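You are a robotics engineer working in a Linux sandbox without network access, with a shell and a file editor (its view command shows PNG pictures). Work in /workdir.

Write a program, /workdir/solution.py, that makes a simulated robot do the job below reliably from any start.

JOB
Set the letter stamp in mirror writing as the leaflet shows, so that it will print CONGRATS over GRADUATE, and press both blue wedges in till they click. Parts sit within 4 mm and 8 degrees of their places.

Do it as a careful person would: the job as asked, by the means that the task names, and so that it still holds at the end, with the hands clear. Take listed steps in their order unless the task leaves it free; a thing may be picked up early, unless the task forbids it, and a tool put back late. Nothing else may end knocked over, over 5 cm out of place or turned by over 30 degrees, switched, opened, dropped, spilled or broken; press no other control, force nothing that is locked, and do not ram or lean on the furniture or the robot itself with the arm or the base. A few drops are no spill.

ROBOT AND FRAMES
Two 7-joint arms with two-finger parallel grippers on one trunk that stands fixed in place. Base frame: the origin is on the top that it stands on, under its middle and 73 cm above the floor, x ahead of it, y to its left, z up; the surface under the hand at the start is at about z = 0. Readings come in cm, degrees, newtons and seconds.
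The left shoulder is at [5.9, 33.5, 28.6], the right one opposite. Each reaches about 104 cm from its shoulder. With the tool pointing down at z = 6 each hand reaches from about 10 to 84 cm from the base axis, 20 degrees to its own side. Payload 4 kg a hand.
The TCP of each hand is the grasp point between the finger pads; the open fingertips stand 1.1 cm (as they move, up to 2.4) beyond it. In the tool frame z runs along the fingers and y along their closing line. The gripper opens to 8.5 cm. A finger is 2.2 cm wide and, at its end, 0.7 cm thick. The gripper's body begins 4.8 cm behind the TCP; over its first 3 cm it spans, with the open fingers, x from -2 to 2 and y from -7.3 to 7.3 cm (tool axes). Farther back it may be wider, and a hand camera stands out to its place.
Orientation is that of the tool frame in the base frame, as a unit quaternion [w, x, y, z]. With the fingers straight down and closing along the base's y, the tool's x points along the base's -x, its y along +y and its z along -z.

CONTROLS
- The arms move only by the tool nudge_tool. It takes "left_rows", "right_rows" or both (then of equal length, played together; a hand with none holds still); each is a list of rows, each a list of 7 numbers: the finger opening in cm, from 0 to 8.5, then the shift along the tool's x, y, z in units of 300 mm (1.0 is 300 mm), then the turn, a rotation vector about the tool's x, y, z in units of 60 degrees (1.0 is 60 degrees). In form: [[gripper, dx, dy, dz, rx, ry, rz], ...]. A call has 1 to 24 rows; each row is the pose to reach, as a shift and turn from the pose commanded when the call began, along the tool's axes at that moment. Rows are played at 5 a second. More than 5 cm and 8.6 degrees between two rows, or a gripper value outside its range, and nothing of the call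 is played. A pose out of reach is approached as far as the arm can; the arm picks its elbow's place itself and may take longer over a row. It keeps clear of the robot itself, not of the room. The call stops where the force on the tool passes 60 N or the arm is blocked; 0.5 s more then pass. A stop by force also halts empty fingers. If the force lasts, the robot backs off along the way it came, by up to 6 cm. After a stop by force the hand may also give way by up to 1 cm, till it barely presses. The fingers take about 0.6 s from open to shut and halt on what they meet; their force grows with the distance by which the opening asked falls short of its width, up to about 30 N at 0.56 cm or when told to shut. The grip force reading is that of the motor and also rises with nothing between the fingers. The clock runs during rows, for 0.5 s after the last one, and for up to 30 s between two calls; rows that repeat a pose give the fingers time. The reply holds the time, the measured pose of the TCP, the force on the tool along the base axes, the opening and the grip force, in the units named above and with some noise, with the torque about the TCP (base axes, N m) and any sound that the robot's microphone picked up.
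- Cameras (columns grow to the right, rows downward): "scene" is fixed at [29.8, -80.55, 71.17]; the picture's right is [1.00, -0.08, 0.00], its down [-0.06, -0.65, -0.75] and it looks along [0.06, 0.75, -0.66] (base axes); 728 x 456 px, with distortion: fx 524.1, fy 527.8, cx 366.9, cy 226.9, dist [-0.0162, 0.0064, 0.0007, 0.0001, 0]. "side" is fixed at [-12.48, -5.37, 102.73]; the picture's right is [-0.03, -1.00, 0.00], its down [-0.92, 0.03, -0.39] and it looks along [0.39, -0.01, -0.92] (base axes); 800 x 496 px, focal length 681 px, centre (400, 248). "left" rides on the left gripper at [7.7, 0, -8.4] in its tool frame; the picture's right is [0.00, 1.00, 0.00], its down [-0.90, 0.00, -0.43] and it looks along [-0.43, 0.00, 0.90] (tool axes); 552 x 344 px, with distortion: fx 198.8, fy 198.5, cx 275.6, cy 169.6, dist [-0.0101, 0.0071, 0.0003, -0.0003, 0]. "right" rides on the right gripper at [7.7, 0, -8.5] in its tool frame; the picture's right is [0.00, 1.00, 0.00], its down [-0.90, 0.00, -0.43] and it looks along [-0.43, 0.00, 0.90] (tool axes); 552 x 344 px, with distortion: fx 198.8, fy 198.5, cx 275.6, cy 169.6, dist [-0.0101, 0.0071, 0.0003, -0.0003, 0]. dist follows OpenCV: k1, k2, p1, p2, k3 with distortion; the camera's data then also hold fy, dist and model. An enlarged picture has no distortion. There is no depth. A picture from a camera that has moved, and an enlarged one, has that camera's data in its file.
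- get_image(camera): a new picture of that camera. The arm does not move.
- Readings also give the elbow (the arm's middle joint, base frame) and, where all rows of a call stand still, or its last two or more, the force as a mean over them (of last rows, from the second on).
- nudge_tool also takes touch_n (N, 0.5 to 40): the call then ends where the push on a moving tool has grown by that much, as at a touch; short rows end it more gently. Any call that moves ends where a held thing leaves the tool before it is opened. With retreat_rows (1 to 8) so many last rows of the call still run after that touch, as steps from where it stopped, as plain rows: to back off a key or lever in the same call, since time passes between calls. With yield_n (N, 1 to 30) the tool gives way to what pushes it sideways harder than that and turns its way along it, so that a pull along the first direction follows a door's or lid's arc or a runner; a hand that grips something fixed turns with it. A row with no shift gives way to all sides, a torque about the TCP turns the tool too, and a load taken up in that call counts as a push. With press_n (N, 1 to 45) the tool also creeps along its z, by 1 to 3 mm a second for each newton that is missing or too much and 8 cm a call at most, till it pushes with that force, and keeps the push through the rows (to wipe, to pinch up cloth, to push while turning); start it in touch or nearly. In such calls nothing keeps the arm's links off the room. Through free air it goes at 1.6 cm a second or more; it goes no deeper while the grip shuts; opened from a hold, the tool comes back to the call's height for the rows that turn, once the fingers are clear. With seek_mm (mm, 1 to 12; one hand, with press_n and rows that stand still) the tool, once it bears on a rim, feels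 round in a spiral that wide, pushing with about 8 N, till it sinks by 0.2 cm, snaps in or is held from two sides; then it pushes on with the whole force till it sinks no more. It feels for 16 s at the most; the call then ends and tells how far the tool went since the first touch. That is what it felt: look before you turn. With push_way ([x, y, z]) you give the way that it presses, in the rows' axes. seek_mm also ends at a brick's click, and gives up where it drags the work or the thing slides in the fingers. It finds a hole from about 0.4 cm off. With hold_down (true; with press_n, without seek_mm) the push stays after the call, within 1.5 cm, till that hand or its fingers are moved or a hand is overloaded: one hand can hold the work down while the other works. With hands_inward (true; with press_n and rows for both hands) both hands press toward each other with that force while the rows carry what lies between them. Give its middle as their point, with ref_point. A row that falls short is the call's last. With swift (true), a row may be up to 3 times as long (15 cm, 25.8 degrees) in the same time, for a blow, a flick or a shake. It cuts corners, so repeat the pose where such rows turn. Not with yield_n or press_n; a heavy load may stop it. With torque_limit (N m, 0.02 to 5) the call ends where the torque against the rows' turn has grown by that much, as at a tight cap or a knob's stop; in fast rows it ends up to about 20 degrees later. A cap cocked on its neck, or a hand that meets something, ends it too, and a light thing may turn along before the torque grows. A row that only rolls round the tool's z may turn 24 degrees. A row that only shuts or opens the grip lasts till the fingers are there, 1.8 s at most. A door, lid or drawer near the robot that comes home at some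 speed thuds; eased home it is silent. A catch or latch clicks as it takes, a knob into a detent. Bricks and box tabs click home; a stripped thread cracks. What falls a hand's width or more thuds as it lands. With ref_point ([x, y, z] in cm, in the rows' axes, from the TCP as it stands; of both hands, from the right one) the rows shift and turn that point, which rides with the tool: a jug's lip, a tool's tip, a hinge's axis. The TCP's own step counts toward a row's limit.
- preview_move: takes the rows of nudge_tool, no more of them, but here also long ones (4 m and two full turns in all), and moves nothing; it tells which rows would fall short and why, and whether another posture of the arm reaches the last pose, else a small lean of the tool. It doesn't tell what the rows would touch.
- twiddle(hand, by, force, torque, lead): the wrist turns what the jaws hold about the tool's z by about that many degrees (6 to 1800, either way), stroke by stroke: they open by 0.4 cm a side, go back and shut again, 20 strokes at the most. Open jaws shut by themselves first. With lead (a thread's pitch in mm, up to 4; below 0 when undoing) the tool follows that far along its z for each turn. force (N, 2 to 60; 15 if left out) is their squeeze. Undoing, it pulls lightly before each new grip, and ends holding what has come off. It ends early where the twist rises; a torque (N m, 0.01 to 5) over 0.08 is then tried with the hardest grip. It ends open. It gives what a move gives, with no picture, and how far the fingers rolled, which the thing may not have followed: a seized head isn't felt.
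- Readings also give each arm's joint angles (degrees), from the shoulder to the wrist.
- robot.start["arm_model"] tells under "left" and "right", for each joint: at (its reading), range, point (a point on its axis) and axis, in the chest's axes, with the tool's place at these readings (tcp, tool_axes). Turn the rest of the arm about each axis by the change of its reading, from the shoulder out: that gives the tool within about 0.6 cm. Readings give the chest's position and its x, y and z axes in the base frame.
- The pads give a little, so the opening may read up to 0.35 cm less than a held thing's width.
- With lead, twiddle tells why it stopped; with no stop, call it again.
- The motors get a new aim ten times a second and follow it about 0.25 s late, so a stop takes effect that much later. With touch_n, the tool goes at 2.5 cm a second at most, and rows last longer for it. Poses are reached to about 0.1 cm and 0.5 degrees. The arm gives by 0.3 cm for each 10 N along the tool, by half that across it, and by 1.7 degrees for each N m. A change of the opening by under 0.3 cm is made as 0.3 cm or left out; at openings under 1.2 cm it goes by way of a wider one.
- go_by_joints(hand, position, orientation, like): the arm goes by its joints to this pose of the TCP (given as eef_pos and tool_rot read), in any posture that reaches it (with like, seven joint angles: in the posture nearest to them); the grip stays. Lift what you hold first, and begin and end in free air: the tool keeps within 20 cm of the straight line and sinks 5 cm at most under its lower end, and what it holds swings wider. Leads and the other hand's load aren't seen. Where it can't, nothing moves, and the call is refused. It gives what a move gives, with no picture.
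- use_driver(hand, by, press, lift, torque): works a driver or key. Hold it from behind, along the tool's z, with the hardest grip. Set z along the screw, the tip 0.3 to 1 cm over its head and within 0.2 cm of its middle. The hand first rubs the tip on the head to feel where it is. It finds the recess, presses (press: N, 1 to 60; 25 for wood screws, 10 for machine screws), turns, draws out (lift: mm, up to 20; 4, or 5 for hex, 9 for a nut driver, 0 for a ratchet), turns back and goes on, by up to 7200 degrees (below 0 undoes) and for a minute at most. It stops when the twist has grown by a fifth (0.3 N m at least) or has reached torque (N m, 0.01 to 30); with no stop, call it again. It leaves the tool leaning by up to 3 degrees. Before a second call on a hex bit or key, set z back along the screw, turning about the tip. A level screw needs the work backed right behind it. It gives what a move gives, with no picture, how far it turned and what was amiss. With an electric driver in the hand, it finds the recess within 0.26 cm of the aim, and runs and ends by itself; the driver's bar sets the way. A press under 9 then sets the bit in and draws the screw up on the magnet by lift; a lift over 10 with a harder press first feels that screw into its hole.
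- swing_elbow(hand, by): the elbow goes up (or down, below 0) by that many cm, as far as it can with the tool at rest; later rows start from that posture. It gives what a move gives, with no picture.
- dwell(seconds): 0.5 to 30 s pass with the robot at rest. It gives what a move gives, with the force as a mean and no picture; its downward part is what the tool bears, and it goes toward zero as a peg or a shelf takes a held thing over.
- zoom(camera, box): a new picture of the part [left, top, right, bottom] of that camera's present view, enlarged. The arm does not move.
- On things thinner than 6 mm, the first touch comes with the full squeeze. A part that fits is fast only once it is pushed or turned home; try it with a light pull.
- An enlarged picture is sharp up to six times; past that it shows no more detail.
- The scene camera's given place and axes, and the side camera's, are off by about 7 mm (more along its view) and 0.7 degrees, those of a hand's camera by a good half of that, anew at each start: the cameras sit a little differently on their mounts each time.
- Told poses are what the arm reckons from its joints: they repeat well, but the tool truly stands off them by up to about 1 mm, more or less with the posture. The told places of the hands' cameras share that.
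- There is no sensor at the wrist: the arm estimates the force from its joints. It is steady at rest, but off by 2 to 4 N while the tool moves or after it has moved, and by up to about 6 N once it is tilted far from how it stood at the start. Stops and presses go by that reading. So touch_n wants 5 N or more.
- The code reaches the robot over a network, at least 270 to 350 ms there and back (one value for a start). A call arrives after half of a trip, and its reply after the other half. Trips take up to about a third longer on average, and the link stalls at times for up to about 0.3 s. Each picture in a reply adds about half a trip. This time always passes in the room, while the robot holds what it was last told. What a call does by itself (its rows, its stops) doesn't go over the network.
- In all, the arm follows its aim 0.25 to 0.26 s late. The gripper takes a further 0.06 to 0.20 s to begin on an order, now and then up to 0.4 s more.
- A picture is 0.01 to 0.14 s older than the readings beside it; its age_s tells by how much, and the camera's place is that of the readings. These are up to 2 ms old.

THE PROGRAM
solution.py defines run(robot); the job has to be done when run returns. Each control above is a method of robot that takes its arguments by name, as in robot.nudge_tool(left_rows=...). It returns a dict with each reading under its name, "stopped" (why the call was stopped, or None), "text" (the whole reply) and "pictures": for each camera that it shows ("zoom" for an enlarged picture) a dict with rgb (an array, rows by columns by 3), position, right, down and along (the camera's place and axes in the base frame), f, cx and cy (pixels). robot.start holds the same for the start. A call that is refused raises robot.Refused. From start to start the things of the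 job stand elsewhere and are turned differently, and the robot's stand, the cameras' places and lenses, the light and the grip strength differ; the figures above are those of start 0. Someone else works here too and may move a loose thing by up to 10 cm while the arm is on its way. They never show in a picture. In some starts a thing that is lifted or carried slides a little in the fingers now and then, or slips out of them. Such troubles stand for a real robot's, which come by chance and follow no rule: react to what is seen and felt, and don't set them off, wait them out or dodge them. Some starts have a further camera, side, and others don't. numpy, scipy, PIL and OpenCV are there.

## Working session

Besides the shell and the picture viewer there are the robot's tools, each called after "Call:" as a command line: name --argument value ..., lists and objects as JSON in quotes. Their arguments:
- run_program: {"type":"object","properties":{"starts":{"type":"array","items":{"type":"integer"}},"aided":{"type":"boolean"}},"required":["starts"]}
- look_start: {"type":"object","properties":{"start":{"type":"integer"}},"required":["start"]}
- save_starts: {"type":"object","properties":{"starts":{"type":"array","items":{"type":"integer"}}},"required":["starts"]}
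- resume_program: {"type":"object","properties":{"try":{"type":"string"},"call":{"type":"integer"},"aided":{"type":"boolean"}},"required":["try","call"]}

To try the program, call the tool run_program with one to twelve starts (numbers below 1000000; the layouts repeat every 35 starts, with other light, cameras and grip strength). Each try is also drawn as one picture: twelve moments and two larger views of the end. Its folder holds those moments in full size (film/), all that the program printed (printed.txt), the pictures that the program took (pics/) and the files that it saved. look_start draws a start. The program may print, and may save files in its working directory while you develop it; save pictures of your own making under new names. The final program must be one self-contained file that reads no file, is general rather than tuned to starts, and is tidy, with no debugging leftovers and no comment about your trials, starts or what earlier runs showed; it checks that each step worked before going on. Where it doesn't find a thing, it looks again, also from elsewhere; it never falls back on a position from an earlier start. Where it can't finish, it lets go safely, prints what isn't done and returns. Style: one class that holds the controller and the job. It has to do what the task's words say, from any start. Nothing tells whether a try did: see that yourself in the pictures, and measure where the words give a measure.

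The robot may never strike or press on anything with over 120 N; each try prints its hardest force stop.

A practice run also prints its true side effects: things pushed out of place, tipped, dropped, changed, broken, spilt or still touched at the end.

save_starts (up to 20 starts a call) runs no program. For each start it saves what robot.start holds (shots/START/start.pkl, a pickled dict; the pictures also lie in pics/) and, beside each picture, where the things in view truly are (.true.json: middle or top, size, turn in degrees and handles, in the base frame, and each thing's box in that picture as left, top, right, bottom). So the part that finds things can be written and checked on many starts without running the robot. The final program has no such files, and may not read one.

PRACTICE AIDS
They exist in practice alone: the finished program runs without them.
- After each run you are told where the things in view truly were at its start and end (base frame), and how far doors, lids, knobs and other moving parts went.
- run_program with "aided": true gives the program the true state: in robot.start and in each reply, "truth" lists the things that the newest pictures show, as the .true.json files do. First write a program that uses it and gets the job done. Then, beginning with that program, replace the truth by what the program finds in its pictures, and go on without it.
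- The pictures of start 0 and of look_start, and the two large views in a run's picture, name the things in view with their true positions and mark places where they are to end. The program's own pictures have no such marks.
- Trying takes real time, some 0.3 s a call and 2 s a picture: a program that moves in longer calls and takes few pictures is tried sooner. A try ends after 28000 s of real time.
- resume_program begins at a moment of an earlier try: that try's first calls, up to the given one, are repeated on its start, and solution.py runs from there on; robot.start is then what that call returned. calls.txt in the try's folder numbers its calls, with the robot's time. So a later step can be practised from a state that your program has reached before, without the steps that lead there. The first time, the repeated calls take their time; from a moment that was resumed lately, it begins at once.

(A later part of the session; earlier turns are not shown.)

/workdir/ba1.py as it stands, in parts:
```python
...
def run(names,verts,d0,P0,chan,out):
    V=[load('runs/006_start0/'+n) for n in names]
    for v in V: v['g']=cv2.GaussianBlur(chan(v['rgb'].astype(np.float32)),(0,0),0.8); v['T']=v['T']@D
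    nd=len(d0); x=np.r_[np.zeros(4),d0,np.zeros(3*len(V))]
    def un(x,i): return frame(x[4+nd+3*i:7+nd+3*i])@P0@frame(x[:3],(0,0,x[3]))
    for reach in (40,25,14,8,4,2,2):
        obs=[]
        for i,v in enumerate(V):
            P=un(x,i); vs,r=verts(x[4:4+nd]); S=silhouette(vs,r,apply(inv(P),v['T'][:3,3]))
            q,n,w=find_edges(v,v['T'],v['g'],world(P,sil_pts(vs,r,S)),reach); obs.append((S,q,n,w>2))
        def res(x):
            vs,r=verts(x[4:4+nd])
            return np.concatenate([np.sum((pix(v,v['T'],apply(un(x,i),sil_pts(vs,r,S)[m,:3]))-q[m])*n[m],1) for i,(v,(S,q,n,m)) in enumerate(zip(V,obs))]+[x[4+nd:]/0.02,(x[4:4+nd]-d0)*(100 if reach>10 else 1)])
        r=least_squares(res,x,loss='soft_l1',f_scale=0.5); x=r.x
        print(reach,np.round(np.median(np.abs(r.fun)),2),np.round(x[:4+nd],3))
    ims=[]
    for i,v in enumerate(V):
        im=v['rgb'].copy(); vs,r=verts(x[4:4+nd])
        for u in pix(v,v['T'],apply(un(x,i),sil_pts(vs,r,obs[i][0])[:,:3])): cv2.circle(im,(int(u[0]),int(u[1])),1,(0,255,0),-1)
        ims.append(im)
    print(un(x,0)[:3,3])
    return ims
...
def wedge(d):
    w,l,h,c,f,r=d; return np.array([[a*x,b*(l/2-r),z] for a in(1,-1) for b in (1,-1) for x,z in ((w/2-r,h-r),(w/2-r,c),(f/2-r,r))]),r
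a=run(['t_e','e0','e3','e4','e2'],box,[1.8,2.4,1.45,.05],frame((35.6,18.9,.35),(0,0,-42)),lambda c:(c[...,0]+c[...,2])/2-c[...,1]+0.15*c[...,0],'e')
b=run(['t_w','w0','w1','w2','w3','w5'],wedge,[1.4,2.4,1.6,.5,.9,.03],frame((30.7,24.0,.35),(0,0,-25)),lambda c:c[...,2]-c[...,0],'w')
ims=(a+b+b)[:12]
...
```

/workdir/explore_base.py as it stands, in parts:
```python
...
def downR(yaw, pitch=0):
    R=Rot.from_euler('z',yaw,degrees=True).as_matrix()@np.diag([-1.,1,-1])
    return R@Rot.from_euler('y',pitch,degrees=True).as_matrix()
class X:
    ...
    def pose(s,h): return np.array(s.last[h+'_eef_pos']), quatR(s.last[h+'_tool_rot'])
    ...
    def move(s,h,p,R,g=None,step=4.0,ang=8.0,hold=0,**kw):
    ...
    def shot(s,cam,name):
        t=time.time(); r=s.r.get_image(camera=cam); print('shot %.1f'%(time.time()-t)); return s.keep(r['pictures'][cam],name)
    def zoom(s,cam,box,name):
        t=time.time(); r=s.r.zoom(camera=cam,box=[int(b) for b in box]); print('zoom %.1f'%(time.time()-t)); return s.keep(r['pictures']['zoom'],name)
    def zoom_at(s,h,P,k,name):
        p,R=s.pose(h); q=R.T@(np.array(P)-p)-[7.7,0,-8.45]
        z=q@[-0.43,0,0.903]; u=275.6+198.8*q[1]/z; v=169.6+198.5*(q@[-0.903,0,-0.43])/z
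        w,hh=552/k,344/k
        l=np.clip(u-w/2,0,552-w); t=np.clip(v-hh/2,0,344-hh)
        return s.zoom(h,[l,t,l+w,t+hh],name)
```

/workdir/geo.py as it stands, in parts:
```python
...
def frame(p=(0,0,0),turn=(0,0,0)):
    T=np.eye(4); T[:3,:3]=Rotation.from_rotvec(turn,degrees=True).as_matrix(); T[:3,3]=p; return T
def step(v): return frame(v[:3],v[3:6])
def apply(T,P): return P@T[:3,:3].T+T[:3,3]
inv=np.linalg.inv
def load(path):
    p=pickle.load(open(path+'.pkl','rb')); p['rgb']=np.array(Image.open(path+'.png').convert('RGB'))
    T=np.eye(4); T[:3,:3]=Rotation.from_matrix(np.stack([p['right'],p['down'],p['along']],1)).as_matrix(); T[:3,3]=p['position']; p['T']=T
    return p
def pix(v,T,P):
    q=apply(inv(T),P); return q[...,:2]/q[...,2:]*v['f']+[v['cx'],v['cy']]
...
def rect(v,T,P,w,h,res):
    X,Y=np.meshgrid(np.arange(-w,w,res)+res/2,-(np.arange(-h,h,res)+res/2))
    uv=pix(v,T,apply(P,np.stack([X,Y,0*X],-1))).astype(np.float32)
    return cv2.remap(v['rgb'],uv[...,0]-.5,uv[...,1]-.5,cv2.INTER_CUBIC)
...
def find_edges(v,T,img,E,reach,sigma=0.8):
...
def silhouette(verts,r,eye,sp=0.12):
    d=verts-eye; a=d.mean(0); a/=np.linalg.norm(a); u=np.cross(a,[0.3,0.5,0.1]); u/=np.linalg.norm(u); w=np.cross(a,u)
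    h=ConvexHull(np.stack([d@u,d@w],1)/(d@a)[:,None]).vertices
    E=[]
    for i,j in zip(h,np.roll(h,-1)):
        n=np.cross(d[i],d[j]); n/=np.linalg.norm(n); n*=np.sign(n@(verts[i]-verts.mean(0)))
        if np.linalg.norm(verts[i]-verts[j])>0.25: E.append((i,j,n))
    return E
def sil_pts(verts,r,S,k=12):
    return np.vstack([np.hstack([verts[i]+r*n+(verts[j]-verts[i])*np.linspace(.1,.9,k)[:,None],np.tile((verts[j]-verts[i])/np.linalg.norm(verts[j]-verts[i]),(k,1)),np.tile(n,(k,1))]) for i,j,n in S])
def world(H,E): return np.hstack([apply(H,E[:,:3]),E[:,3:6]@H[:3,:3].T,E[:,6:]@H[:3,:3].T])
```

View /workdir/v/m.png

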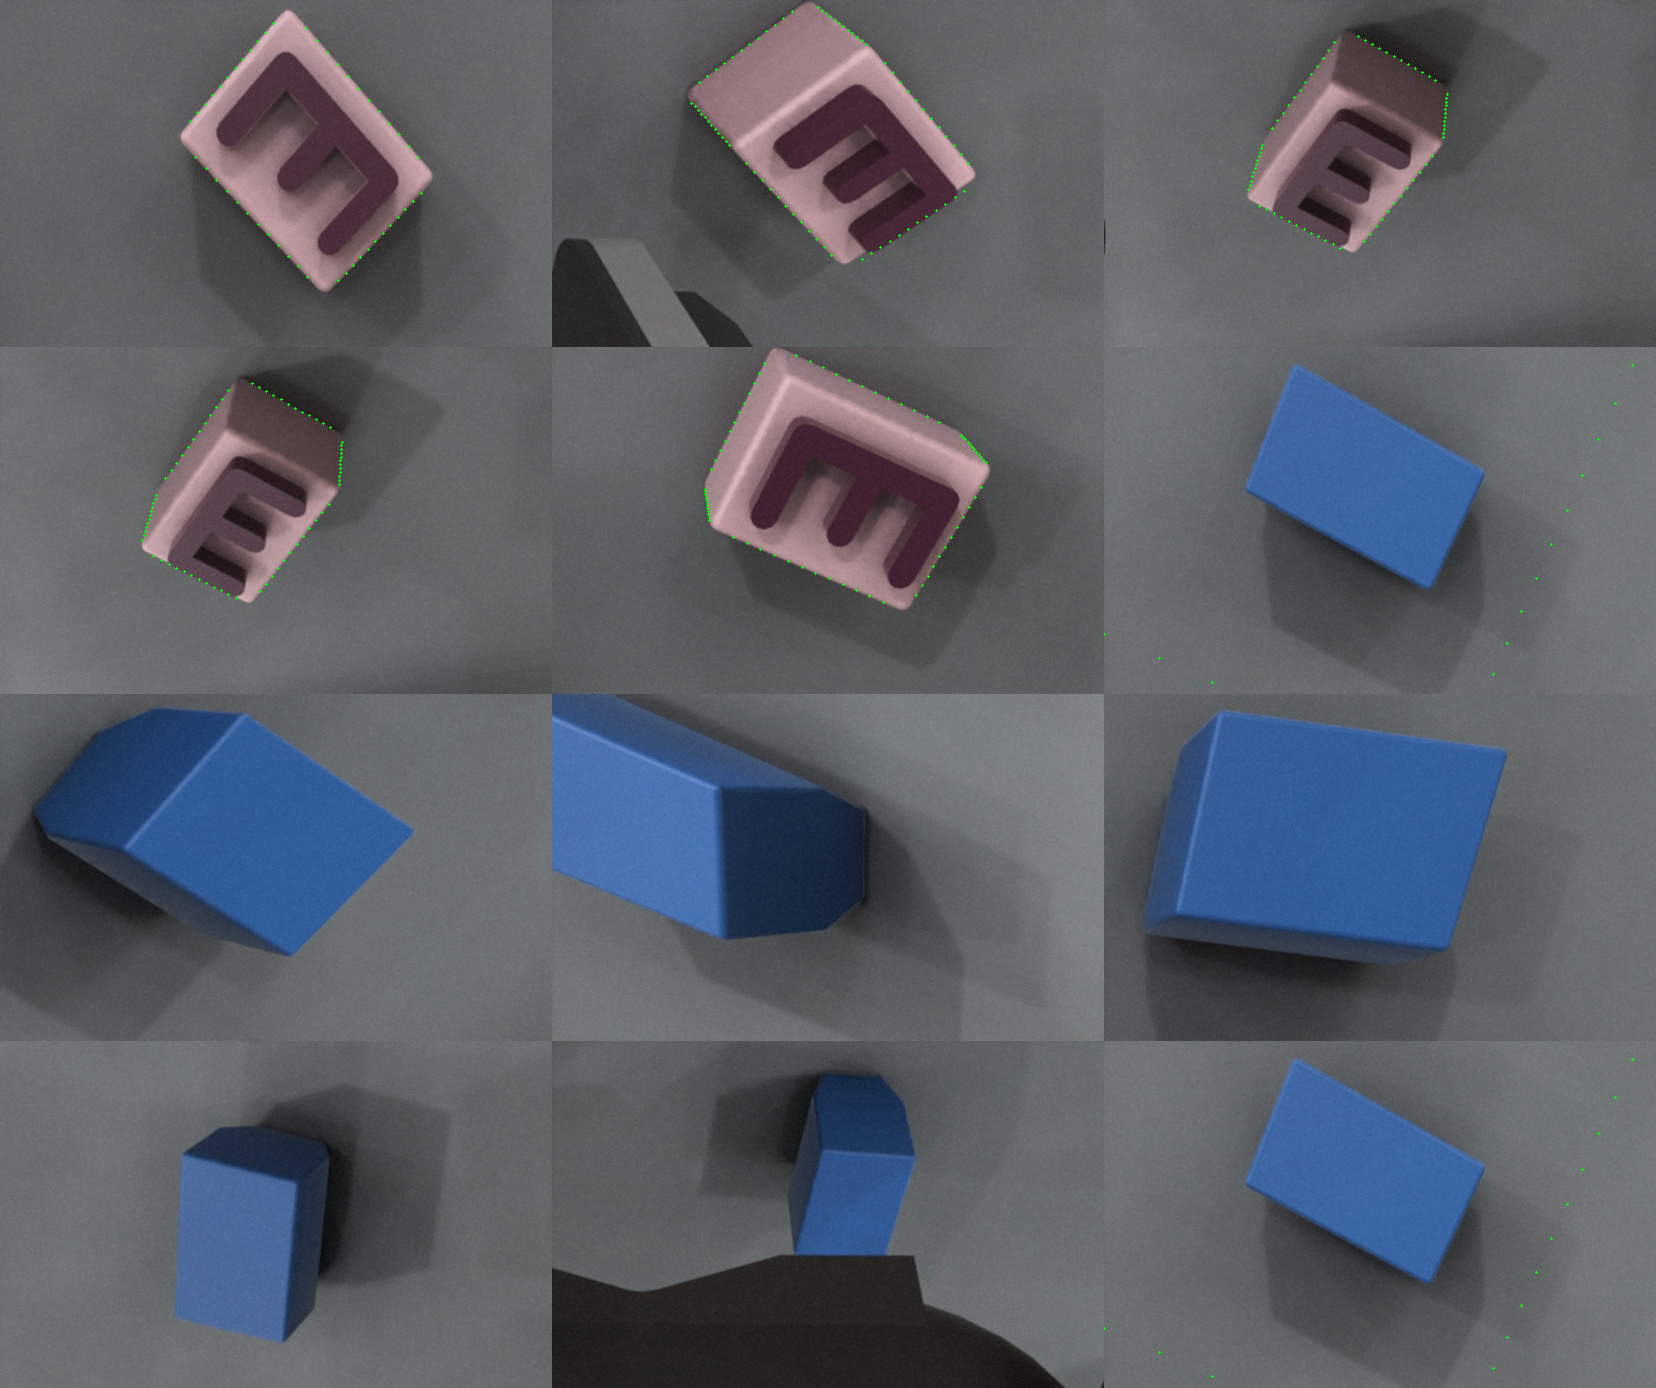

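```bash
cd /workdir && python3 - <<'EOF'
src=open('ba1.py').read()
src=src.replace("frame((30.7,24.0,.35),(0,0,-25))","frame((30.2,23.7,.35),(0,0,-25))").replace("(x[4:4+nd]-d0)*(100 if reach>10 else 1)]","(x[4:4+nd]-d0)*(100 if reach>20 else 1),[(x[3+nd]-d0[-1])*2000]]").replace("a=run(['t_e'","a=[] and run(['t_e'")
open('ba1w.py','w').write(src)
EOF
python3 ba1w.py
cat > let0.py <<'EOF'
from geo import *
D,H=pickle.load(open('cal0.pkl','rb'))
T={'c':[43.2,20.7,89],'o':[43.1,5.1,-153],'n':[21.6,12.2,92],'g':[38.2,-11.5,-88],'a':[26.9,-9.9,-73],'t':[33.3,30.8,47],'s':[21.8,-14.2,-130],'r':[25.8,-28.2,151],'d':[26.3,9.8,146],'u':[19.9,15.8,-83],'e':[35.18,19.22,-44]}
r=0.06
vs=np.array([[a*(.9-r),b*(1.2-r),z] for a in(1,-1) for b in (1,-1) for z in (r,1.44-r)])
ims=[]; out={}
for k,(px,py,yaw) in T.items():
    v=load('runs/006_start0/t_'+k); v['T']=v['T']@D
    c=v['rgb'].astype(np.float32); g=cv2.GaussianBlur((c[...,0]+c[...,2])/2-c[...,1]+0.15*c[...,0],(0,0),0.8)
    tilt={'c':(0,18,0),'o':(0,17,0),'u':(0,-13,0)}.get(k,(0,0,0))
    P=frame((px,py,1.22 if k not in 'cou' else 1.1),tilt)@frame((0,0,-.85),(0,0,yaw))
    for reach in (20,14,8,4,2,2):
        S=silhouette(vs,r,apply(inv(P),v['T'][:3,3])); E=sil_pts(vs,r,S)
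        q,n,w=find_edges(v,v['T'],g,world(P,E),reach)
        f=lambda x: np.r_[np.sum((pix(v,v['T'],apply(P@step(x),E[:,:3]))-q)*n,1),x[3:5]*(100 if k not in 'cou' else .1)]
        s=least_squares(f,np.zeros(6),loss='soft_l1',f_scale=.5); P=P@step(s.x)
    print(k,np.round(apply(P,np.array([0,0,.85])),2),np.round(np.median(abs(s.fun)),2),np.round(np.degrees(np.arccos(P[2,2])),1))
    im=rect(v,v['T'],P@frame((0,0,1.7)),1,1.3,0.007); out[k]=(im.copy(),P)
    for x in (-.5,0,.5): cv2.line(im,(int((x+1)/.007),0),(int((x+1)/.007),400),(0,255,0))
    for y in (-.85,0,.85): cv2.line(im,(0,int((y+1.3)/.007)),(400,int((y+1.3)/.007)),(0,255,0))
    ims.append(im)
ims.append(ims[0]*0); pickle.dump(out,open('letters.pkl','wb'))
Image.fromarray(np.concatenate([np.concatenate(ims[i:i+6],1) for i in range(0,12,6)],0)).save('v/m1.png')
EOF
python3 let0.py
```

```text
40 1.87 [-0.225  0.1    0.017 -0.783  1.322  2.394  1.275  0.439  0.877  0.03 ]
25 1.57 [-0.18   0.011  0.098 -0.465  1.328  2.376  1.281  0.422  1.015  0.03 ]
14 0.82 [-0.176  0.047  0.094 -0.667  1.368  2.362  1.304  0.351  0.998  0.03 ]
8 0.48 [-0.135 -0.023  0.13  -0.751  1.39   2.364  1.291  0.376  0.912  0.03 ]
4 0.44 [-0.133 -0.024  0.129 -0.787  1.396  2.366  1.288  0.385  0.914  0.03 ]
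2 0.42 [-0.133 -0.024  0.129 -0.791  1.397  2.367  1.288  0.386  0.914  0.03 ]
2 0.42 [-0.133 -0.024  0.129 -0.789  1.397  2.367  1.288  0.386  0.914  0.03 ]
[30.06685091 23.72708126  0.57919576]
c [43.12 20.66  1.06] 0.18 16.6
o [43.03  5.05  1.  ] 0.12 17.0
n [21.54 12.17  1.25] 0.15 0.0
g [ 38.16 -11.55   1.26] 0.2 0.0
a [26.84 -9.94  1.23] 0.08 0.0
t [33.28 30.75  1.22] 0.15 0.0
s [ 21.74 -14.24   1.23] 0.1 0.0
r [ 25.73 -28.24   1.22] 0.12 0.0
d [26.26  9.74  1.22] 0.09 0.0
u [19.86 15.77  0.99] 0.14 12.8
e [35.18 19.22  1.22] 0.09 0.0
```

View /workdir/v/m1.png

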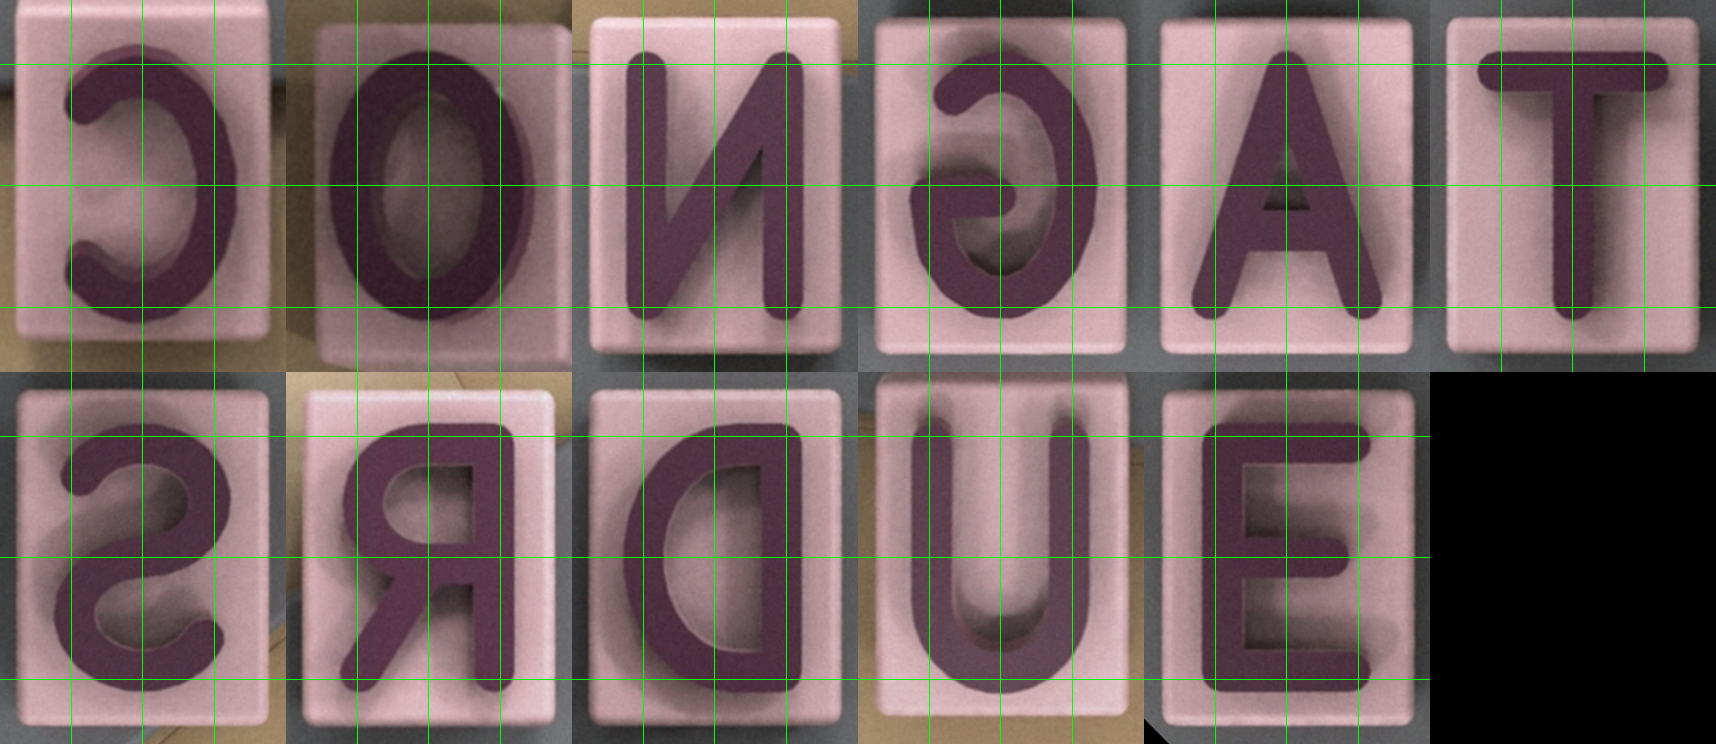

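```bash
cd /workdir && python3 - <<'EOF'
from PIL import Image, ImageEnhance
import numpy as np
m=np.array(Image.open('v/m.png')).astype(float)
m=(255*(m[:694]/255)**0.6).astype(np.uint8)
Image.fromarray(m).save('v/m2.png')
EOF
```

```text
(no output)
```

View /workdir/v/m2.png

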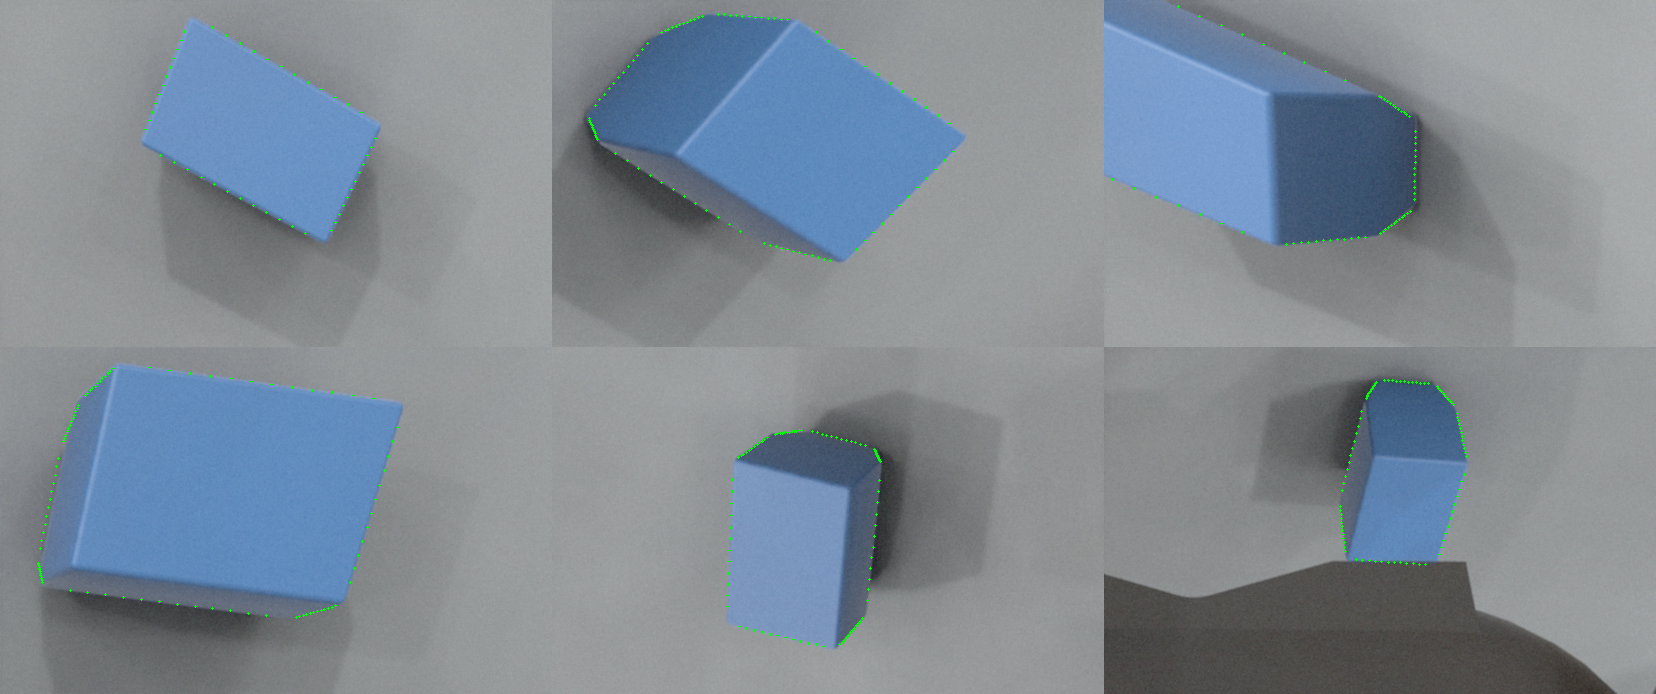

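```bash
cd /workdir && sed -i "s/'w3','w5'\]/'w3','w4']/; s/c\[...,2\]-c\[...,0\]/(c[...,2]-c[...,0])\/(c.mean(2)+60)*150/" ba1w.py && python3 ba1w.py && cat > let1.py <<'EOF'
from geo import *
L=pickle.load(open('letters.pkl','rb'))
def arc(cx,cy,rx,ry,a,b):
    t=np.radians(np.linspace(a,b,int(abs(b-a)/15)+2)); return list(zip(cx+rx*np.cos(t),cy+ry*np.sin(t)))
# upright (unmirrored) strokes
F={'c':(lambda p:[arc(p[0],0,p[1],.8,p[2]*100,360-p[2]*100)],[0.03,.55,.45]),
'o':(lambda p:[arc(0,0,p[0],.8,0,360)],[.55]),
'n':(lambda p:[[(-p[0],-.8),(-p[0],.8),(p[0],-.8),(p[0],.8)]],[.48]),
'g':(lambda p:[arc(p[0],0,p[1],.8,p[2]*100,p[3]*100)+[(p[4],p[5]),(p[6],p[5])]],[0,.53,.5,3.2,.5,-.08,.03]),
'a':(lambda p:[[(-p[0],-.8),(0,.8),(p[0],-.8)],[(-p[1],p[2]),(p[1],p[2])]],[.53,.35,-.32]),
't':(lambda p:[[(-p[0],.8),(p[0],.8)],[(0,.8),(0,-.8)]],[.53]),
's':(lambda p:[arc(p[0],p[1],p[2],.8-p[1],p[3]*100,p[4]*100)+arc(-p[0],-p[1],p[2],.8-p[1],p[4]*100-180,p[3]*100-180)],[0,.4,.47,.25,2.7]),
'r':(lambda p:[[(-p[0],-.8),(-p[0],.8)]+arc(p[1],p[2],p[3],.8-p[2],90,-90)+[(-p[0],2*p[2]-.8)],[(p[4],2*p[2]-.8),(p[5],-.8)]],[.47,0,.38,.46,0,.48]),
'd':(lambda p:[[(-p[0],-.8),(-p[0],.8)]+arc(p[1],0,p[2],.8,90,-90)+[(-p[0],-.8)]],[.47,-.2,.7]),
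'u':(lambda p:[[(-p[0],.8)]+arc(0,p[1],p[0],.8+p[1],180,360)+[(p[0],.8)]],[.48,-.25]),
'e':(lambda p:[[(p[1],.8),(-p[0],.8),(-p[0],-.8),(p[1],-.8)],[(-p[0],0),(p[2],0)]],[.45,.45,.3])}
def dist(strokes,P):
    A=np.vstack([np.array(s)[:-1] for s in strokes])*[-1,1]; B=np.vstack([np.array(s)[1:] for s in strokes])*[-1,1]
    d=B-A; t=np.clip(((P[:,None]-A)*d).sum(2)/((d*d).sum(1)+1e-12),0,1)
    return np.linalg.norm(P[:,None]-A-t[...,None]*d,axis=2).min(1)
ims=[]
for k,(f,p0) in F.items():
    im=L[k][0]; c=cv2.GaussianBlur(im.astype(np.float32),(0,0),1.5)
    m=((c[...,0]+c[...,2])/2-c[...,1])/c.mean(2)
    thr=0.2
    cs,_=cv2.findContours((m>thr).astype(np.uint8),cv2.RETR_LIST,cv2.CHAIN_APPROX_NONE)
    U=np.vstack([q[:,0] for q in cs if len(q)>60]); P=np.stack([(U[:,0]+.5)*.007-1,1.3-(U[:,1]+.5)*.007],1)
    P=P[(abs(P[:,0])<.8)&(abs(P[:,1])<1.05)]
    r=least_squares(lambda x:np.r_[dist(f(x[3:]),P-[0,x[1]]-[x[2]*(k in 'noautse'),0])-x[0]],np.r_[.14,0,0,p0],loss='cauchy',f_scale=.005)
    print(k,np.round(r.x,3),np.round(np.median(abs(r.fun)),4),np.round(np.percentile(abs(r.fun),90),4))
    X,Y=np.meshgrid((np.arange(im.shape[1])+.5)*.007-1,1.3-(np.arange(im.shape[0])+.5)*.007)
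    d=dist(f(r.x[3:]),np.stack([X.ravel(),Y.ravel()],1)).reshape(X.shape)
    im=im.copy(); im[abs(d-.14)<.004]=(0,255,0); ims.append(im)
ims.append(ims[0]*0)
Image.fromarray(np.concatenate([np.concatenate(ims[i:i+6],1) for i in range(0,12,6)],0)).save('v/m1.png')
EOF
python3 let1.py
```

```text
40 0.99 [-0.166 -0.012  0.121 -1.061  1.372  2.386  1.266  0.45   0.894  0.03 ]
25 0.5 [-0.154 -0.014  0.121 -0.8    1.377  2.378  1.277  0.396  0.99   0.03 ]
14 0.42 [-0.138 -0.019  0.132 -0.941  1.383  2.364  1.291  0.362  0.948  0.03 ]
8 0.47 [-0.133 -0.022  0.128 -0.882  1.39   2.358  1.296  0.363  0.902  0.03 ]
4 0.49 [-0.132 -0.022  0.13  -0.878  1.393  2.358  1.295  0.366  0.901  0.03 ]
2 0.49 [-0.132 -0.022  0.13  -0.879  1.393  2.358  1.295  0.367  0.9    0.03 ]
2 0.5 [-0.132 -0.022  0.13  -0.878  1.393  2.358  1.295  0.367  0.9    0.03 ]
[30.07048218 23.72816264  0.65939651]
c [ 1.48000000e-01 -1.30000000e-02  1.06806488e+05  3.30000000e-02
  5.45000000e-01  4.75000000e-01] 0.0079 0.0511
o [ 0.183 -0.017  0.024  0.537] 0.0082 0.0428
n [ 0.136 -0.01   0.001  0.476] 0.0009 0.0078
g [ 0.141  0.008 -4.271 -0.     0.527  0.518  3.286  0.491 -0.083  0.034] 0.0039 0.0122
a [ 0.137  0.008  0.002  0.526  0.35  -0.324] 0.0025 0.0107
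t [ 0.142 -0.007  0.008  0.517] 0.0022 0.009
s [ 1.400e-01  4.000e-03 -5.000e-03 -1.000e-03  4.010e-01  4.710e-01
  2.550e-01  2.681e+00] 0.0029 0.0084
r [ 0.142 -0.009 -1.335  0.451  0.028  0.382  0.433 -0.003  0.486] 0.0027 0.0129
d [ 0.14  -0.008  0.6    0.461 -0.154  0.659] 0.0023 0.0063
u [ 0.132  0.001 -0.001  0.478 -0.3  ] 0.0027 0.0143
e [ 0.142  0.005 -4.173  4.609 -3.732  0.92 ] 0.008 0.1623/workdir/let1.py:24: RuntimeWarning: invalid value encountered in divide
  m=((c[...,0]+c[...,2])/2-c[...,1])/c.mean(2)
```

View /workdir/v/m1.png

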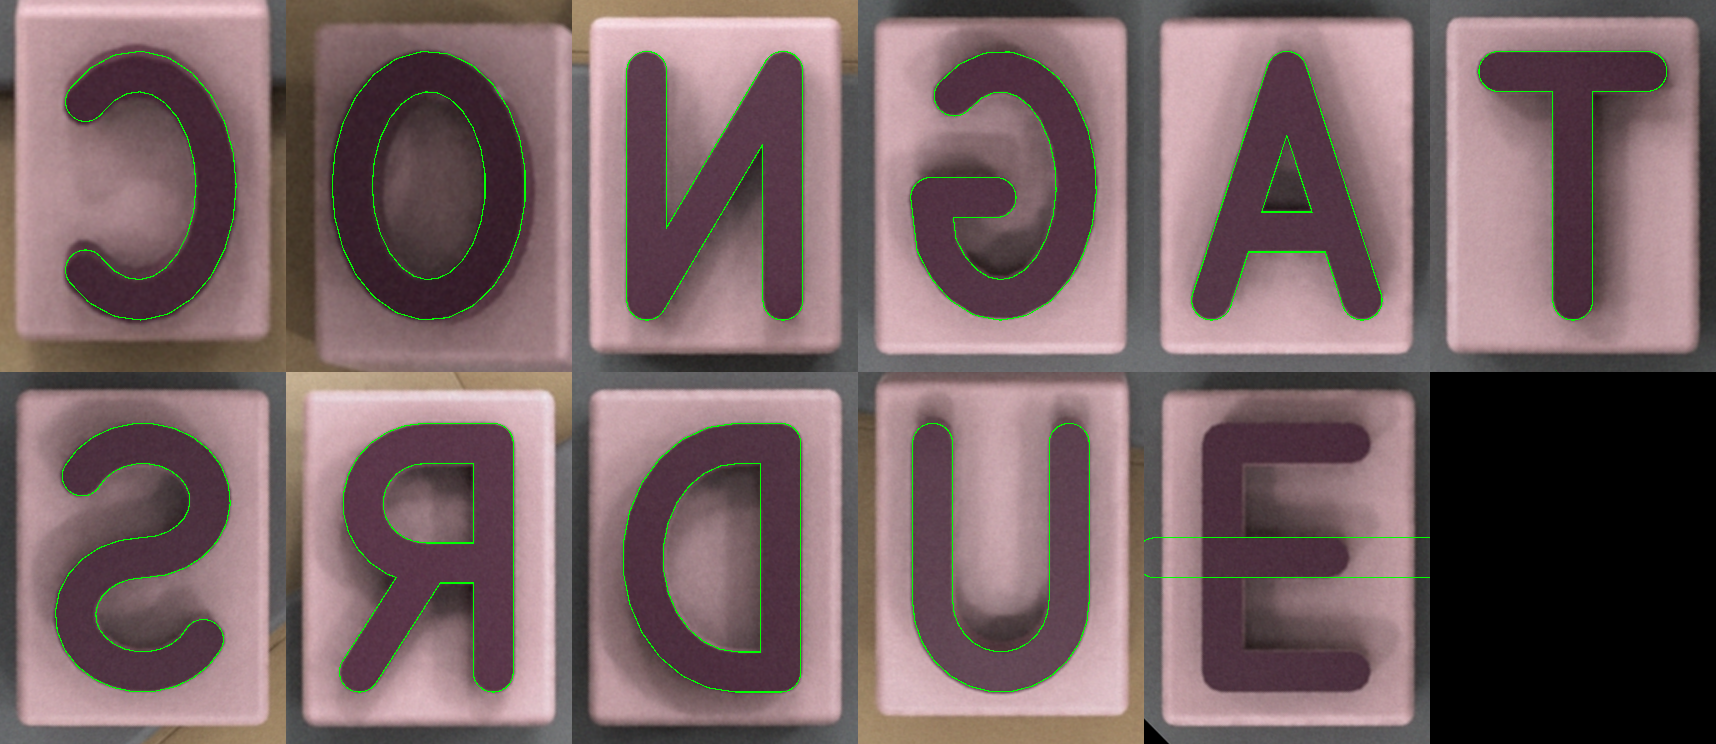

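```bash
cd /workdir && python3 - <<'EOF'
src=open('ba1w.py').read()
src=src.replace("""    w,l,h,c,f,r=d; return np.array([[a*x,b*(l/2-r),z] for a in(1,-1) for b in (1,-1) for x,z in ((w/2-r,h-r),(w/2-r,c),(f/2-r,r))]),r""",
"""    w,l,h,c,f,w2,l2,l3,r=d; return np.array([[a*x,b*(y/2-r),z] for a in(1,-1) for b in (1,-1) for x,y,z in ((w/2-r,l,h-r),(w2/2-r,l2,c),(f/2-r,l3,r))]),r""").replace("[1.4,2.4,1.6,.5,.9,.03]","[1.4,2.4,1.4,.5,.9,1.4,2.4,2.4,.03]").replace("30.2,23.7,.35","30.07,23.73,.35").replace("print(un(x,0)[:3,3])","print(np.round(x[4+nd:].reshape(-1,3),2))")
open('ba1w2.py','w').write(src)
EOF
python3 ba1w2.py
```

```text
40 0.74 [-0.022  0.031  0.003 -0.694  1.395  2.408  1.4    0.433  0.899  1.139
  2.515  2.176  0.03 ]
25 0.65 [-0.017  0.006  0.067 -0.821  1.394  2.412  1.311  0.498  0.968  1.126
  2.504  2.279  0.03 ]
14 0.71 [-0.019  0.029  0.017 -0.664  1.398  2.413  1.385  0.655  0.956  1.172
  2.518  2.187  0.03 ]
8 0.75 [-0.018  0.045  0.015 -0.239  1.37   2.385  1.479  0.632  0.976  1.237
  2.489  2.083  0.03 ]
4 0.55 [-1.700e-02  4.000e-02  1.000e-03 -5.560e-01  1.374e+00  2.387e+00
  1.446e+00  6.350e-01  1.005e+00  1.232e+00  2.501e+00  2.099e+00
  3.000e-02]
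2 0.56 [-0.009  0.028 -0.032 -0.608  1.381  2.393  1.428  0.64   1.027  1.231
  2.513  2.125  0.03 ]
2 0.5 [-0.012  0.028 -0.004 -0.56   1.378  2.388  1.449  0.602  1.001  1.256
  2.494  2.099  0.03 ]
[[-0.01 -0.04  0.01]
 [-0.01  0.01 -0.05]
 [ 0.01 -0.03 -0.01]
 [-0.03  0.04 -0.09]
 [ 0.06 -0.    0.04]
 [ 0.07  0.01  0.03]]
```

```bash
cd /workdir && python3 - <<'EOF'
from geo import *
D,H=pickle.load(open('cal0.pkl','rb'))
V={n:load('runs/006_start0/'+n) for n in ['t_w','w0','w1','w2','w3','w5']}
for v in V.values(): v['T']=v['T']@D
for n,v in V.items():
    c=cv2.GaussianBlur(v['rgb'].astype(np.float32),(0,0),0.8); m=((c[...,2]-c[...,0])/(c.mean(2)+60)>0.2).astype(np.uint8)
    cs,_=cv2.findContours(m,cv2.RETR_EXTERNAL,cv2.CHAIN_APPROX_NONE); q=max(cs,key=len)
    P=frame((30.07,23.73,.35),(0,0,-25.6))
    print(n,np.round(apply(inv(P),v['T'][:3,3]),1),cv2.approxPolyDP(q,2,True)[:,0].tolist())
    print('   top',np.round(pix(v,v['T'],apply(P,np.array([[.7,1.2,1.44],[.7,-1.2,1.44],[-.7,-1.2,1.44],[-.7,1.2,1.44]])))).tolist())
    print('   bot',np.round(pix(v,v['T'],apply(P,np.array([[.45,1.2,0],[.45,-1.2,0],[-.45,-1.2,0],[-.45,1.2,0]])))).tolist())
    print('   mid',np.round(pix(v,v['T'],apply(P,np.array([[.7,1.2,0.5],[.7,-1.2,0.5],[-.7,-1.2,0.5],[-.7,1.2,0.5]])))).tolist())
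EOF
```

```text
t_w [ 0.3  0.3 16.5] [[190, 17], [141, 136], [141, 143], [318, 241], [326, 242], [378, 135], [380, 123], [213, 27]]
   top [[327.0, 245.0], [139.0, 144.0], [190.0, 16.0], [384.0, 125.0]]
   bot [[332.0, 220.0], [159.0, 127.0], [189.0, 52.0], [365.0, 149.0]]
   mid [[324.0, 241.0], [147.0, 146.0], [195.0, 25.0], [377.0, 127.0]]
w0 [  3.8 -12.3  13.2] [[34, 115], [47, 141], [89, 152], [98, 158], [102, 157], [111, 166], [119, 167], [126, 175], [133, 176], [142, 184], [148, 183], [150, 189], [152, 187], [162, 193], [159, 195], [172, 196], [179, 203], [181, 201], [184, 205], [188, 204], [195, 214], [198, 213], [204, 221], [213, 225], [211, 230], [223, 229], [227, 237], [237, 241], [244, 240], [247, 244], [250, 242], [260, 251], [289, 262], [297, 258], [414, 137], [411, 132], [249, 21], [241, 18], [155, 13], [100, 37]]
   top [[295.0, 266.0], [123.0, 159.0], [247.0, 19.0], [421.0, 137.0]]
   bot [[181.0, 212.0], [21.0, 113.0], [89.0, 32.0], [250.0, 136.0]]
   mid [[205.0, 243.0], [42.0, 142.0], [153.0, 12.0], [319.0, 122.0]]
w1 [-6.1 12.7 13. ] [[0, 0], [0, 176], [169, 245], [272, 235], [309, 204], [310, 120], [306, 114], [266, 91], [59, 0]]
   top [[170.0, 249.0], [-146.0, 120.0], [-170.0, -49.0], [163.0, 94.0]]
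   bot [[327.0, 211.0], [51.0, 94.0], [44.0, -2.0], [328.0, 122.0]]
   mid [[276.0, 239.0], [-11.0, 120.0], [-26.0, -36.0], [276.0, 96.0]]
w2 [ 2.8 -4.4 13.2] [[79, 51], [62, 110], [41, 214], [42, 235], [70, 228], [77, 232], [81, 230], [104, 237], [114, 237], [119, 241], [137, 239], [144, 243], [150, 240], [153, 244], [169, 248], [173, 245], [188, 246], [209, 252], [218, 251], [225, 254], [227, 251], [230, 255], [236, 253], [243, 257], [248, 254], [251, 258], [257, 255], [259, 258], [286, 259], [286, 262], [290, 259], [296, 263], [309, 263], [344, 254], [403, 59], [400, 55], [126, 16], [114, 17]]
   top [[344.0, 259.0], [68.0, 225.0], [112.0, 17.0], [405.0, 56.0]]
   bot [[274.0, 251.0], [27.0, 220.0], [50.0, 104.0], [306.0, 137.0]]
   mid [[291.0, 274.0], [36.0, 243.0], [74.0, 53.0], [344.0, 88.0]]
w3 [ 5.9  8.6 14.7] [[221, 87], [181, 114], [174, 273], [180, 278], [283, 301], [303, 272], [303, 259], [308, 251], [304, 250], [311, 243], [309, 238], [312, 236], [312, 223], [317, 209], [325, 141], [326, 108], [320, 102], [261, 87]]
   top [[297.0, 142.0], [283.0, 305.0], [172.0, 279.0], [179.0, 113.0]]
   bot [[326.0, 95.0], [312.0, 248.0], [246.0, 232.0], [257.0, 77.0]]
   mid [[329.0, 113.0], [314.0, 270.0], [210.0, 245.0], [218.0, 85.0]]
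w5 [  4.9 -16.6  12.6] [[274, 32], [270, 35], [261, 55], [260, 92], [257, 95], [256, 91], [253, 93], [256, 96], [253, 104], [255, 115], [252, 117], [253, 126], [248, 138], [250, 143], [248, 146], [245, 145], [249, 153], [243, 162], [247, 165], [244, 167], [241, 183], [242, 211], [244, 214], [331, 215], [334, 213], [363, 122], [363, 111], [352, 63], [328, 36]]
   top [[244.0, 219.0], [271.0, 113.0], [368.0, 120.0], [335.0, 225.0]]
   bot [[249.0, 129.0], [275.0, 26.0], [333.0, 31.0], [304.0, 133.0]]
   mid [[238.0, 158.0], [263.0, 54.0], [355.0, 61.0], [325.0, 164.0]]
```

```bash
cd /workdir && cat explore_base.py > solution.py; cat >> solution.py <<'EOF'
def run(robot):
    x=X(robot)
    def raw(h,d,n=1,g=None,**kw):
        p0,R0=x.pose(h)
        r=robot.nudge_tool(**{h+'_rows':[[x.g[h] if g is None else g,d[0]/30,d[1]/30,d[2]/30,d[3]/60,d[4]/60,d[5]/60]]*n},**kw); x.last.update(r)
        p1,R1=x.pose(h)
        print('raw',d,n,np.round(R0.T@(p1-p0),2),np.round(Rot.from_matrix(R0.T@R1).as_rotvec(degrees=True),2),r[h+'_wrist_force'],r['stopped'],p1)
    x.move('left',[36,12,14],downR(0),g=3.2)
    for k in range(3): raw('left',[0,0,0,0,0,0],2)
    for d in [.02,.02,.02,.02,-.02,-.02,-.02,.05,.05,-.05,-.05,.1,-.1,.3,-.3]: raw('left',[0,d,0,0,0,0])
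    for d in [.02,.02,.02,-.05,-.05,.1]: raw('left',[d,0,0,0,0,0])
    for d in [.2,.2,-.2,-.5,.5]: raw('left',[0,0,0,0,0,d])
    for d in [.3,.3,.3,.3,.3,-1.5]: raw('left',[0,0,d,0,0,0],touch_n=6)
    x.last.update(robot.dwell(seconds=1)); print(x.last['text'])
    x.move('left',[30.07,23.73,8],downR(-25.6))
    x.move('left',[30.07,23.73,3.3],downR(-25.6),step=1.5,hold=1)
    x.zoom('left',[184,150,368,265],'g0')
    r=x.move('left',[30.07,23.73,3.3],downR(-25.6),g=0,hold=3); print(r['text'])
    x.zoom('left',[184,150,368,265],'g1')
    x.move('left',[38,12,18],downR(0))
    x.zoom('left',[230,175,322,232],'g2')
    x.move('right',[36,-15,30],downR(0))
    x.move('right',[34,-12,20],downR(90,0))
    print(x.last['text'])
    x.move('right',[38,-4,17],downR(90,55))
    x.shot('right','s0')
    x.zoom_at('right',[38,12,15.8],6,'s1')
    x.move('left',[38,12,18],downR(90))
    x.zoom_at('right',[38,12,15.8],6,'s2')
    x.zoom_at('right',[38,12,24],1.7,'s3')
    x.move('left',[38,12,18],downR(0))
    x.zoom_at('right',[38,12,24],1.7,'s4')
EOF
```

```text
(no output)
```

Call:
run_program --starts '[0]'

```text
start 0: the program ran to its end; ended at 64 s after 54 calls; force stops 0; side effects: stamp wedge is still touched; picture: runs/007_start0/film.png
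truly, at the start (base frame, cm): stamp holder middle [34.7, 3.5, 1.2], turned -90.0 degrees; letter c tile middle [43.2, 20.7, 1.1], turned 89.0 degrees; letter o tile middle [43.1, 5.1, 1.2], turned -153.0 degrees; letter n tile middle [21.6, 12.2, 1.3], turned 92.0 degrees; letter g tile middle [38.2, -11.5, 1.3], turned -88.0 degrees; letter r tile middle [43.0, -27.8, 1.2], turned -69.0 degrees; letter a tile middle [26.9, -9.9, 1.3], turned -73.0 degrees; letter t tile middle [24.1, -22.9, 1.3], turned 24.0 degrees; letter s tile middle [21.8, -14.2, 1.3], turned -130.0 degrees; letter g tile middle [46.3, -19.2, 0.9], turned 31.0 degrees; letter r tile middle [25.8, -28.2, 1.3], turned 151.0 degrees; letter a tile middle [23.2, -3.1, 1.3], turned 160.0 degrees; letter d tile middle [26.3, 9.8, 1.3], turned 146.0 degrees; letter u tile middle [19.9, 15.8, 1.1], turned -83.0 degrees; letter a tile middle [23.4, 2.4, 1.3], turned 45.0 degrees; letter t tile middle [33.3, 30.8, 1.3], turned 47.0 degrees
truly, at the end (base frame, cm): stamp holder middle [34.7, 3.5, 1.2], turned -90.0 degrees; letter c tile middle [43.2, 20.7, 1.1], turned 89.0 degrees; letter o tile middle [43.1, 5.1, 1.2], turned -153.0 degrees; letter n tile middle [21.6, 12.2, 1.3], turned 92.0 degrees; letter g tile middle [38.2, -11.5, 1.3], turned -88.0 degrees; letter r tile middle [43.0, -27.8, 1.2], turned -69.0 degrees; letter a tile middle [26.9, -9.9, 1.3], turned -73.0 degrees; letter t tile middle [24.1, -22.9, 1.3], turned 24.0 degrees; letter s tile middle [21.8, -14.2, 1.3], turned -130.0 degrees; letter g tile middle [46.3, -19.2, 0.9], turned 31.0 degrees; letter r tile middle [25.8, -28.2, 1.3], turned 151.0 degrees; letter a tile middle [23.2, -3.1, 1.3], turned 160.0 degrees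; letter d tile middle [26.3, 9.8, 1.3], turned 146.0 degrees; letter u tile middle [19.9, 15.8, 1.1], turned -83.0 degrees; letter a tile middle [23.4, 2.4, 1.3], turned 45.0 degrees; letter t tile middle [33.3, 30.8, 1.3], turned 47.0 degrees
eft_mean force: [0.89, -1.23, 0.44]
left_wrist_torque: [0.37, 0.17, 0.06]
left_grip_width: 2.4
left_grip_force: 30.2
left_joint angles: [-5.5, 35.3, -35.9, 140.1, 64.2, 22.3, 117.9]
left_elbow: [29.81, 35.98, 63.1]
right_eef_pos: [43.89, -13.78, 33.01]
right_tool_rot: [0.001, 0.001, 1.0, 0.001]
right_wrist_force: [0.1, 0.1, 0.0]
right_mean force: [0.07, 0.11, 0.02]
right_wrist_torque: [-0.04, 0.03, -0.01]
right_grip_width: 8.52
right_grip_force: 0.1
right_joint angles: [-1.1, 20.1, -40.0, 82.6, 12.9, 81.8, 140.9]
right_elbow: [20.08, -33.89, 68.21]
left joints allow a turn about the tool's z of: [70.0, -360.0]
chest position: [0.0, -0.0, 28.57]
chest axes: [[1.0, 0.0, 0.0], [0.0, 1.0, 0.0], [0.0, 0.0, 1.0]]
zoom 1.0
move left 6 err [-0.05  0.02  0.01] [-0.11  0.11 -0.46] stopped None pics [] 3.2s F [-0.6, -0.1, -1.2] w 2.4 29.5 [-5.5, 28.9, -54.5, 108.2, 27.6, 57.3, 119.4]
zoom 1.2
move right 3 err [-0.07  0.02  0.04] [ 0.11 -0.34 -0.11] stopped None pics [] 2.0s F [2.2, 0.2, 0.7] w 8.52 0.0 [-5.2, 9.9, -42.2, 99.8, 7.0, 72.8, 141.3]
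move right 12 err [-0.06  0.02 -0.05] [-0.08  0.4   0.4 ] stopped None pics [] 3.8s F [2.2, 0.2, -0.1] w 8.52 0.0 [-15.4, 52.2, -96.2, 111.1, 52.1, 81.9, 175.4]
clock: 52.8
left_eef_pos: [37.97, 12.07, 18.03]
left_tool_rot: [0.0, 0.004, 1.0, -0.002]
left_wrist_force: [-0.2, -0.3, -1.2]
left_wrist_torque: [0.06, -0.04, 0.16]
left_grip_width: 2.4
left_grip_force: 29.6
left_joint angles: [-5.6, 28.8, -54.5, 108.3, 27.7, 57.1, 119.5]
left_elbow: [25.61, 35.7, 65.7]
right_eef_pos: [33.94, -11.98, 19.95]
right_tool_rot: [0.003, 0.71, -0.705, -0.002]
right_wrist_force: [2.2, 0.2, -0.1]
right_wrist_torque: [0.23, 0.39, 0.24]
right_grip_width: 8.52
right_grip_force: 0.0
right_joint angles: [-15.4, 52.2, -96.2, 111.1, 52.1, 81.9, 175.4]
right_elbow: [37.4, -42.9, 54.89]
right joints allow a turn about the tool's z of: [360.0, -20.0]
chest position: [0.0, -0.0, 28.57]
chest axes: [[1.0, 0.0, 0.0], [0.0, 1.0, 0.0], [0.0, 0.0, 1.0]]
move right 7 err [-2.36 -4.7   1.71] [31.76  0.36 -0.19] stopped None pics [] 2.3s F [1.4, -1.9, 1.5] w 8.52 0.0 [11.3, 56.4, -79.2, 92.6, 53.0, 102.4, 172.5]
shot 0.9
zoom 1.1
move left 12 err [ 0.03 -0.02  0.04] [0.   0.16 0.08] stopped None pics [] 4.5s F [1.0, -0.1, -0.3] w 2.4 29.8 [-8.8, 32.2, -61.2, 107.8, 32.5, 59.8, 24.0]
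zoom 1.1
zoom 1.2
move left 12 err [0.05 0.03 0.02] [ 0.   -0.11 -0.11] stopped None pics [] 4.5s F [1.6, -1.1, 1.6] w 2.4 30.0 [-15.3, 47.4, -83.4, 107.8, 49.8, 73.3, 96.3]
zoom 0.9
```

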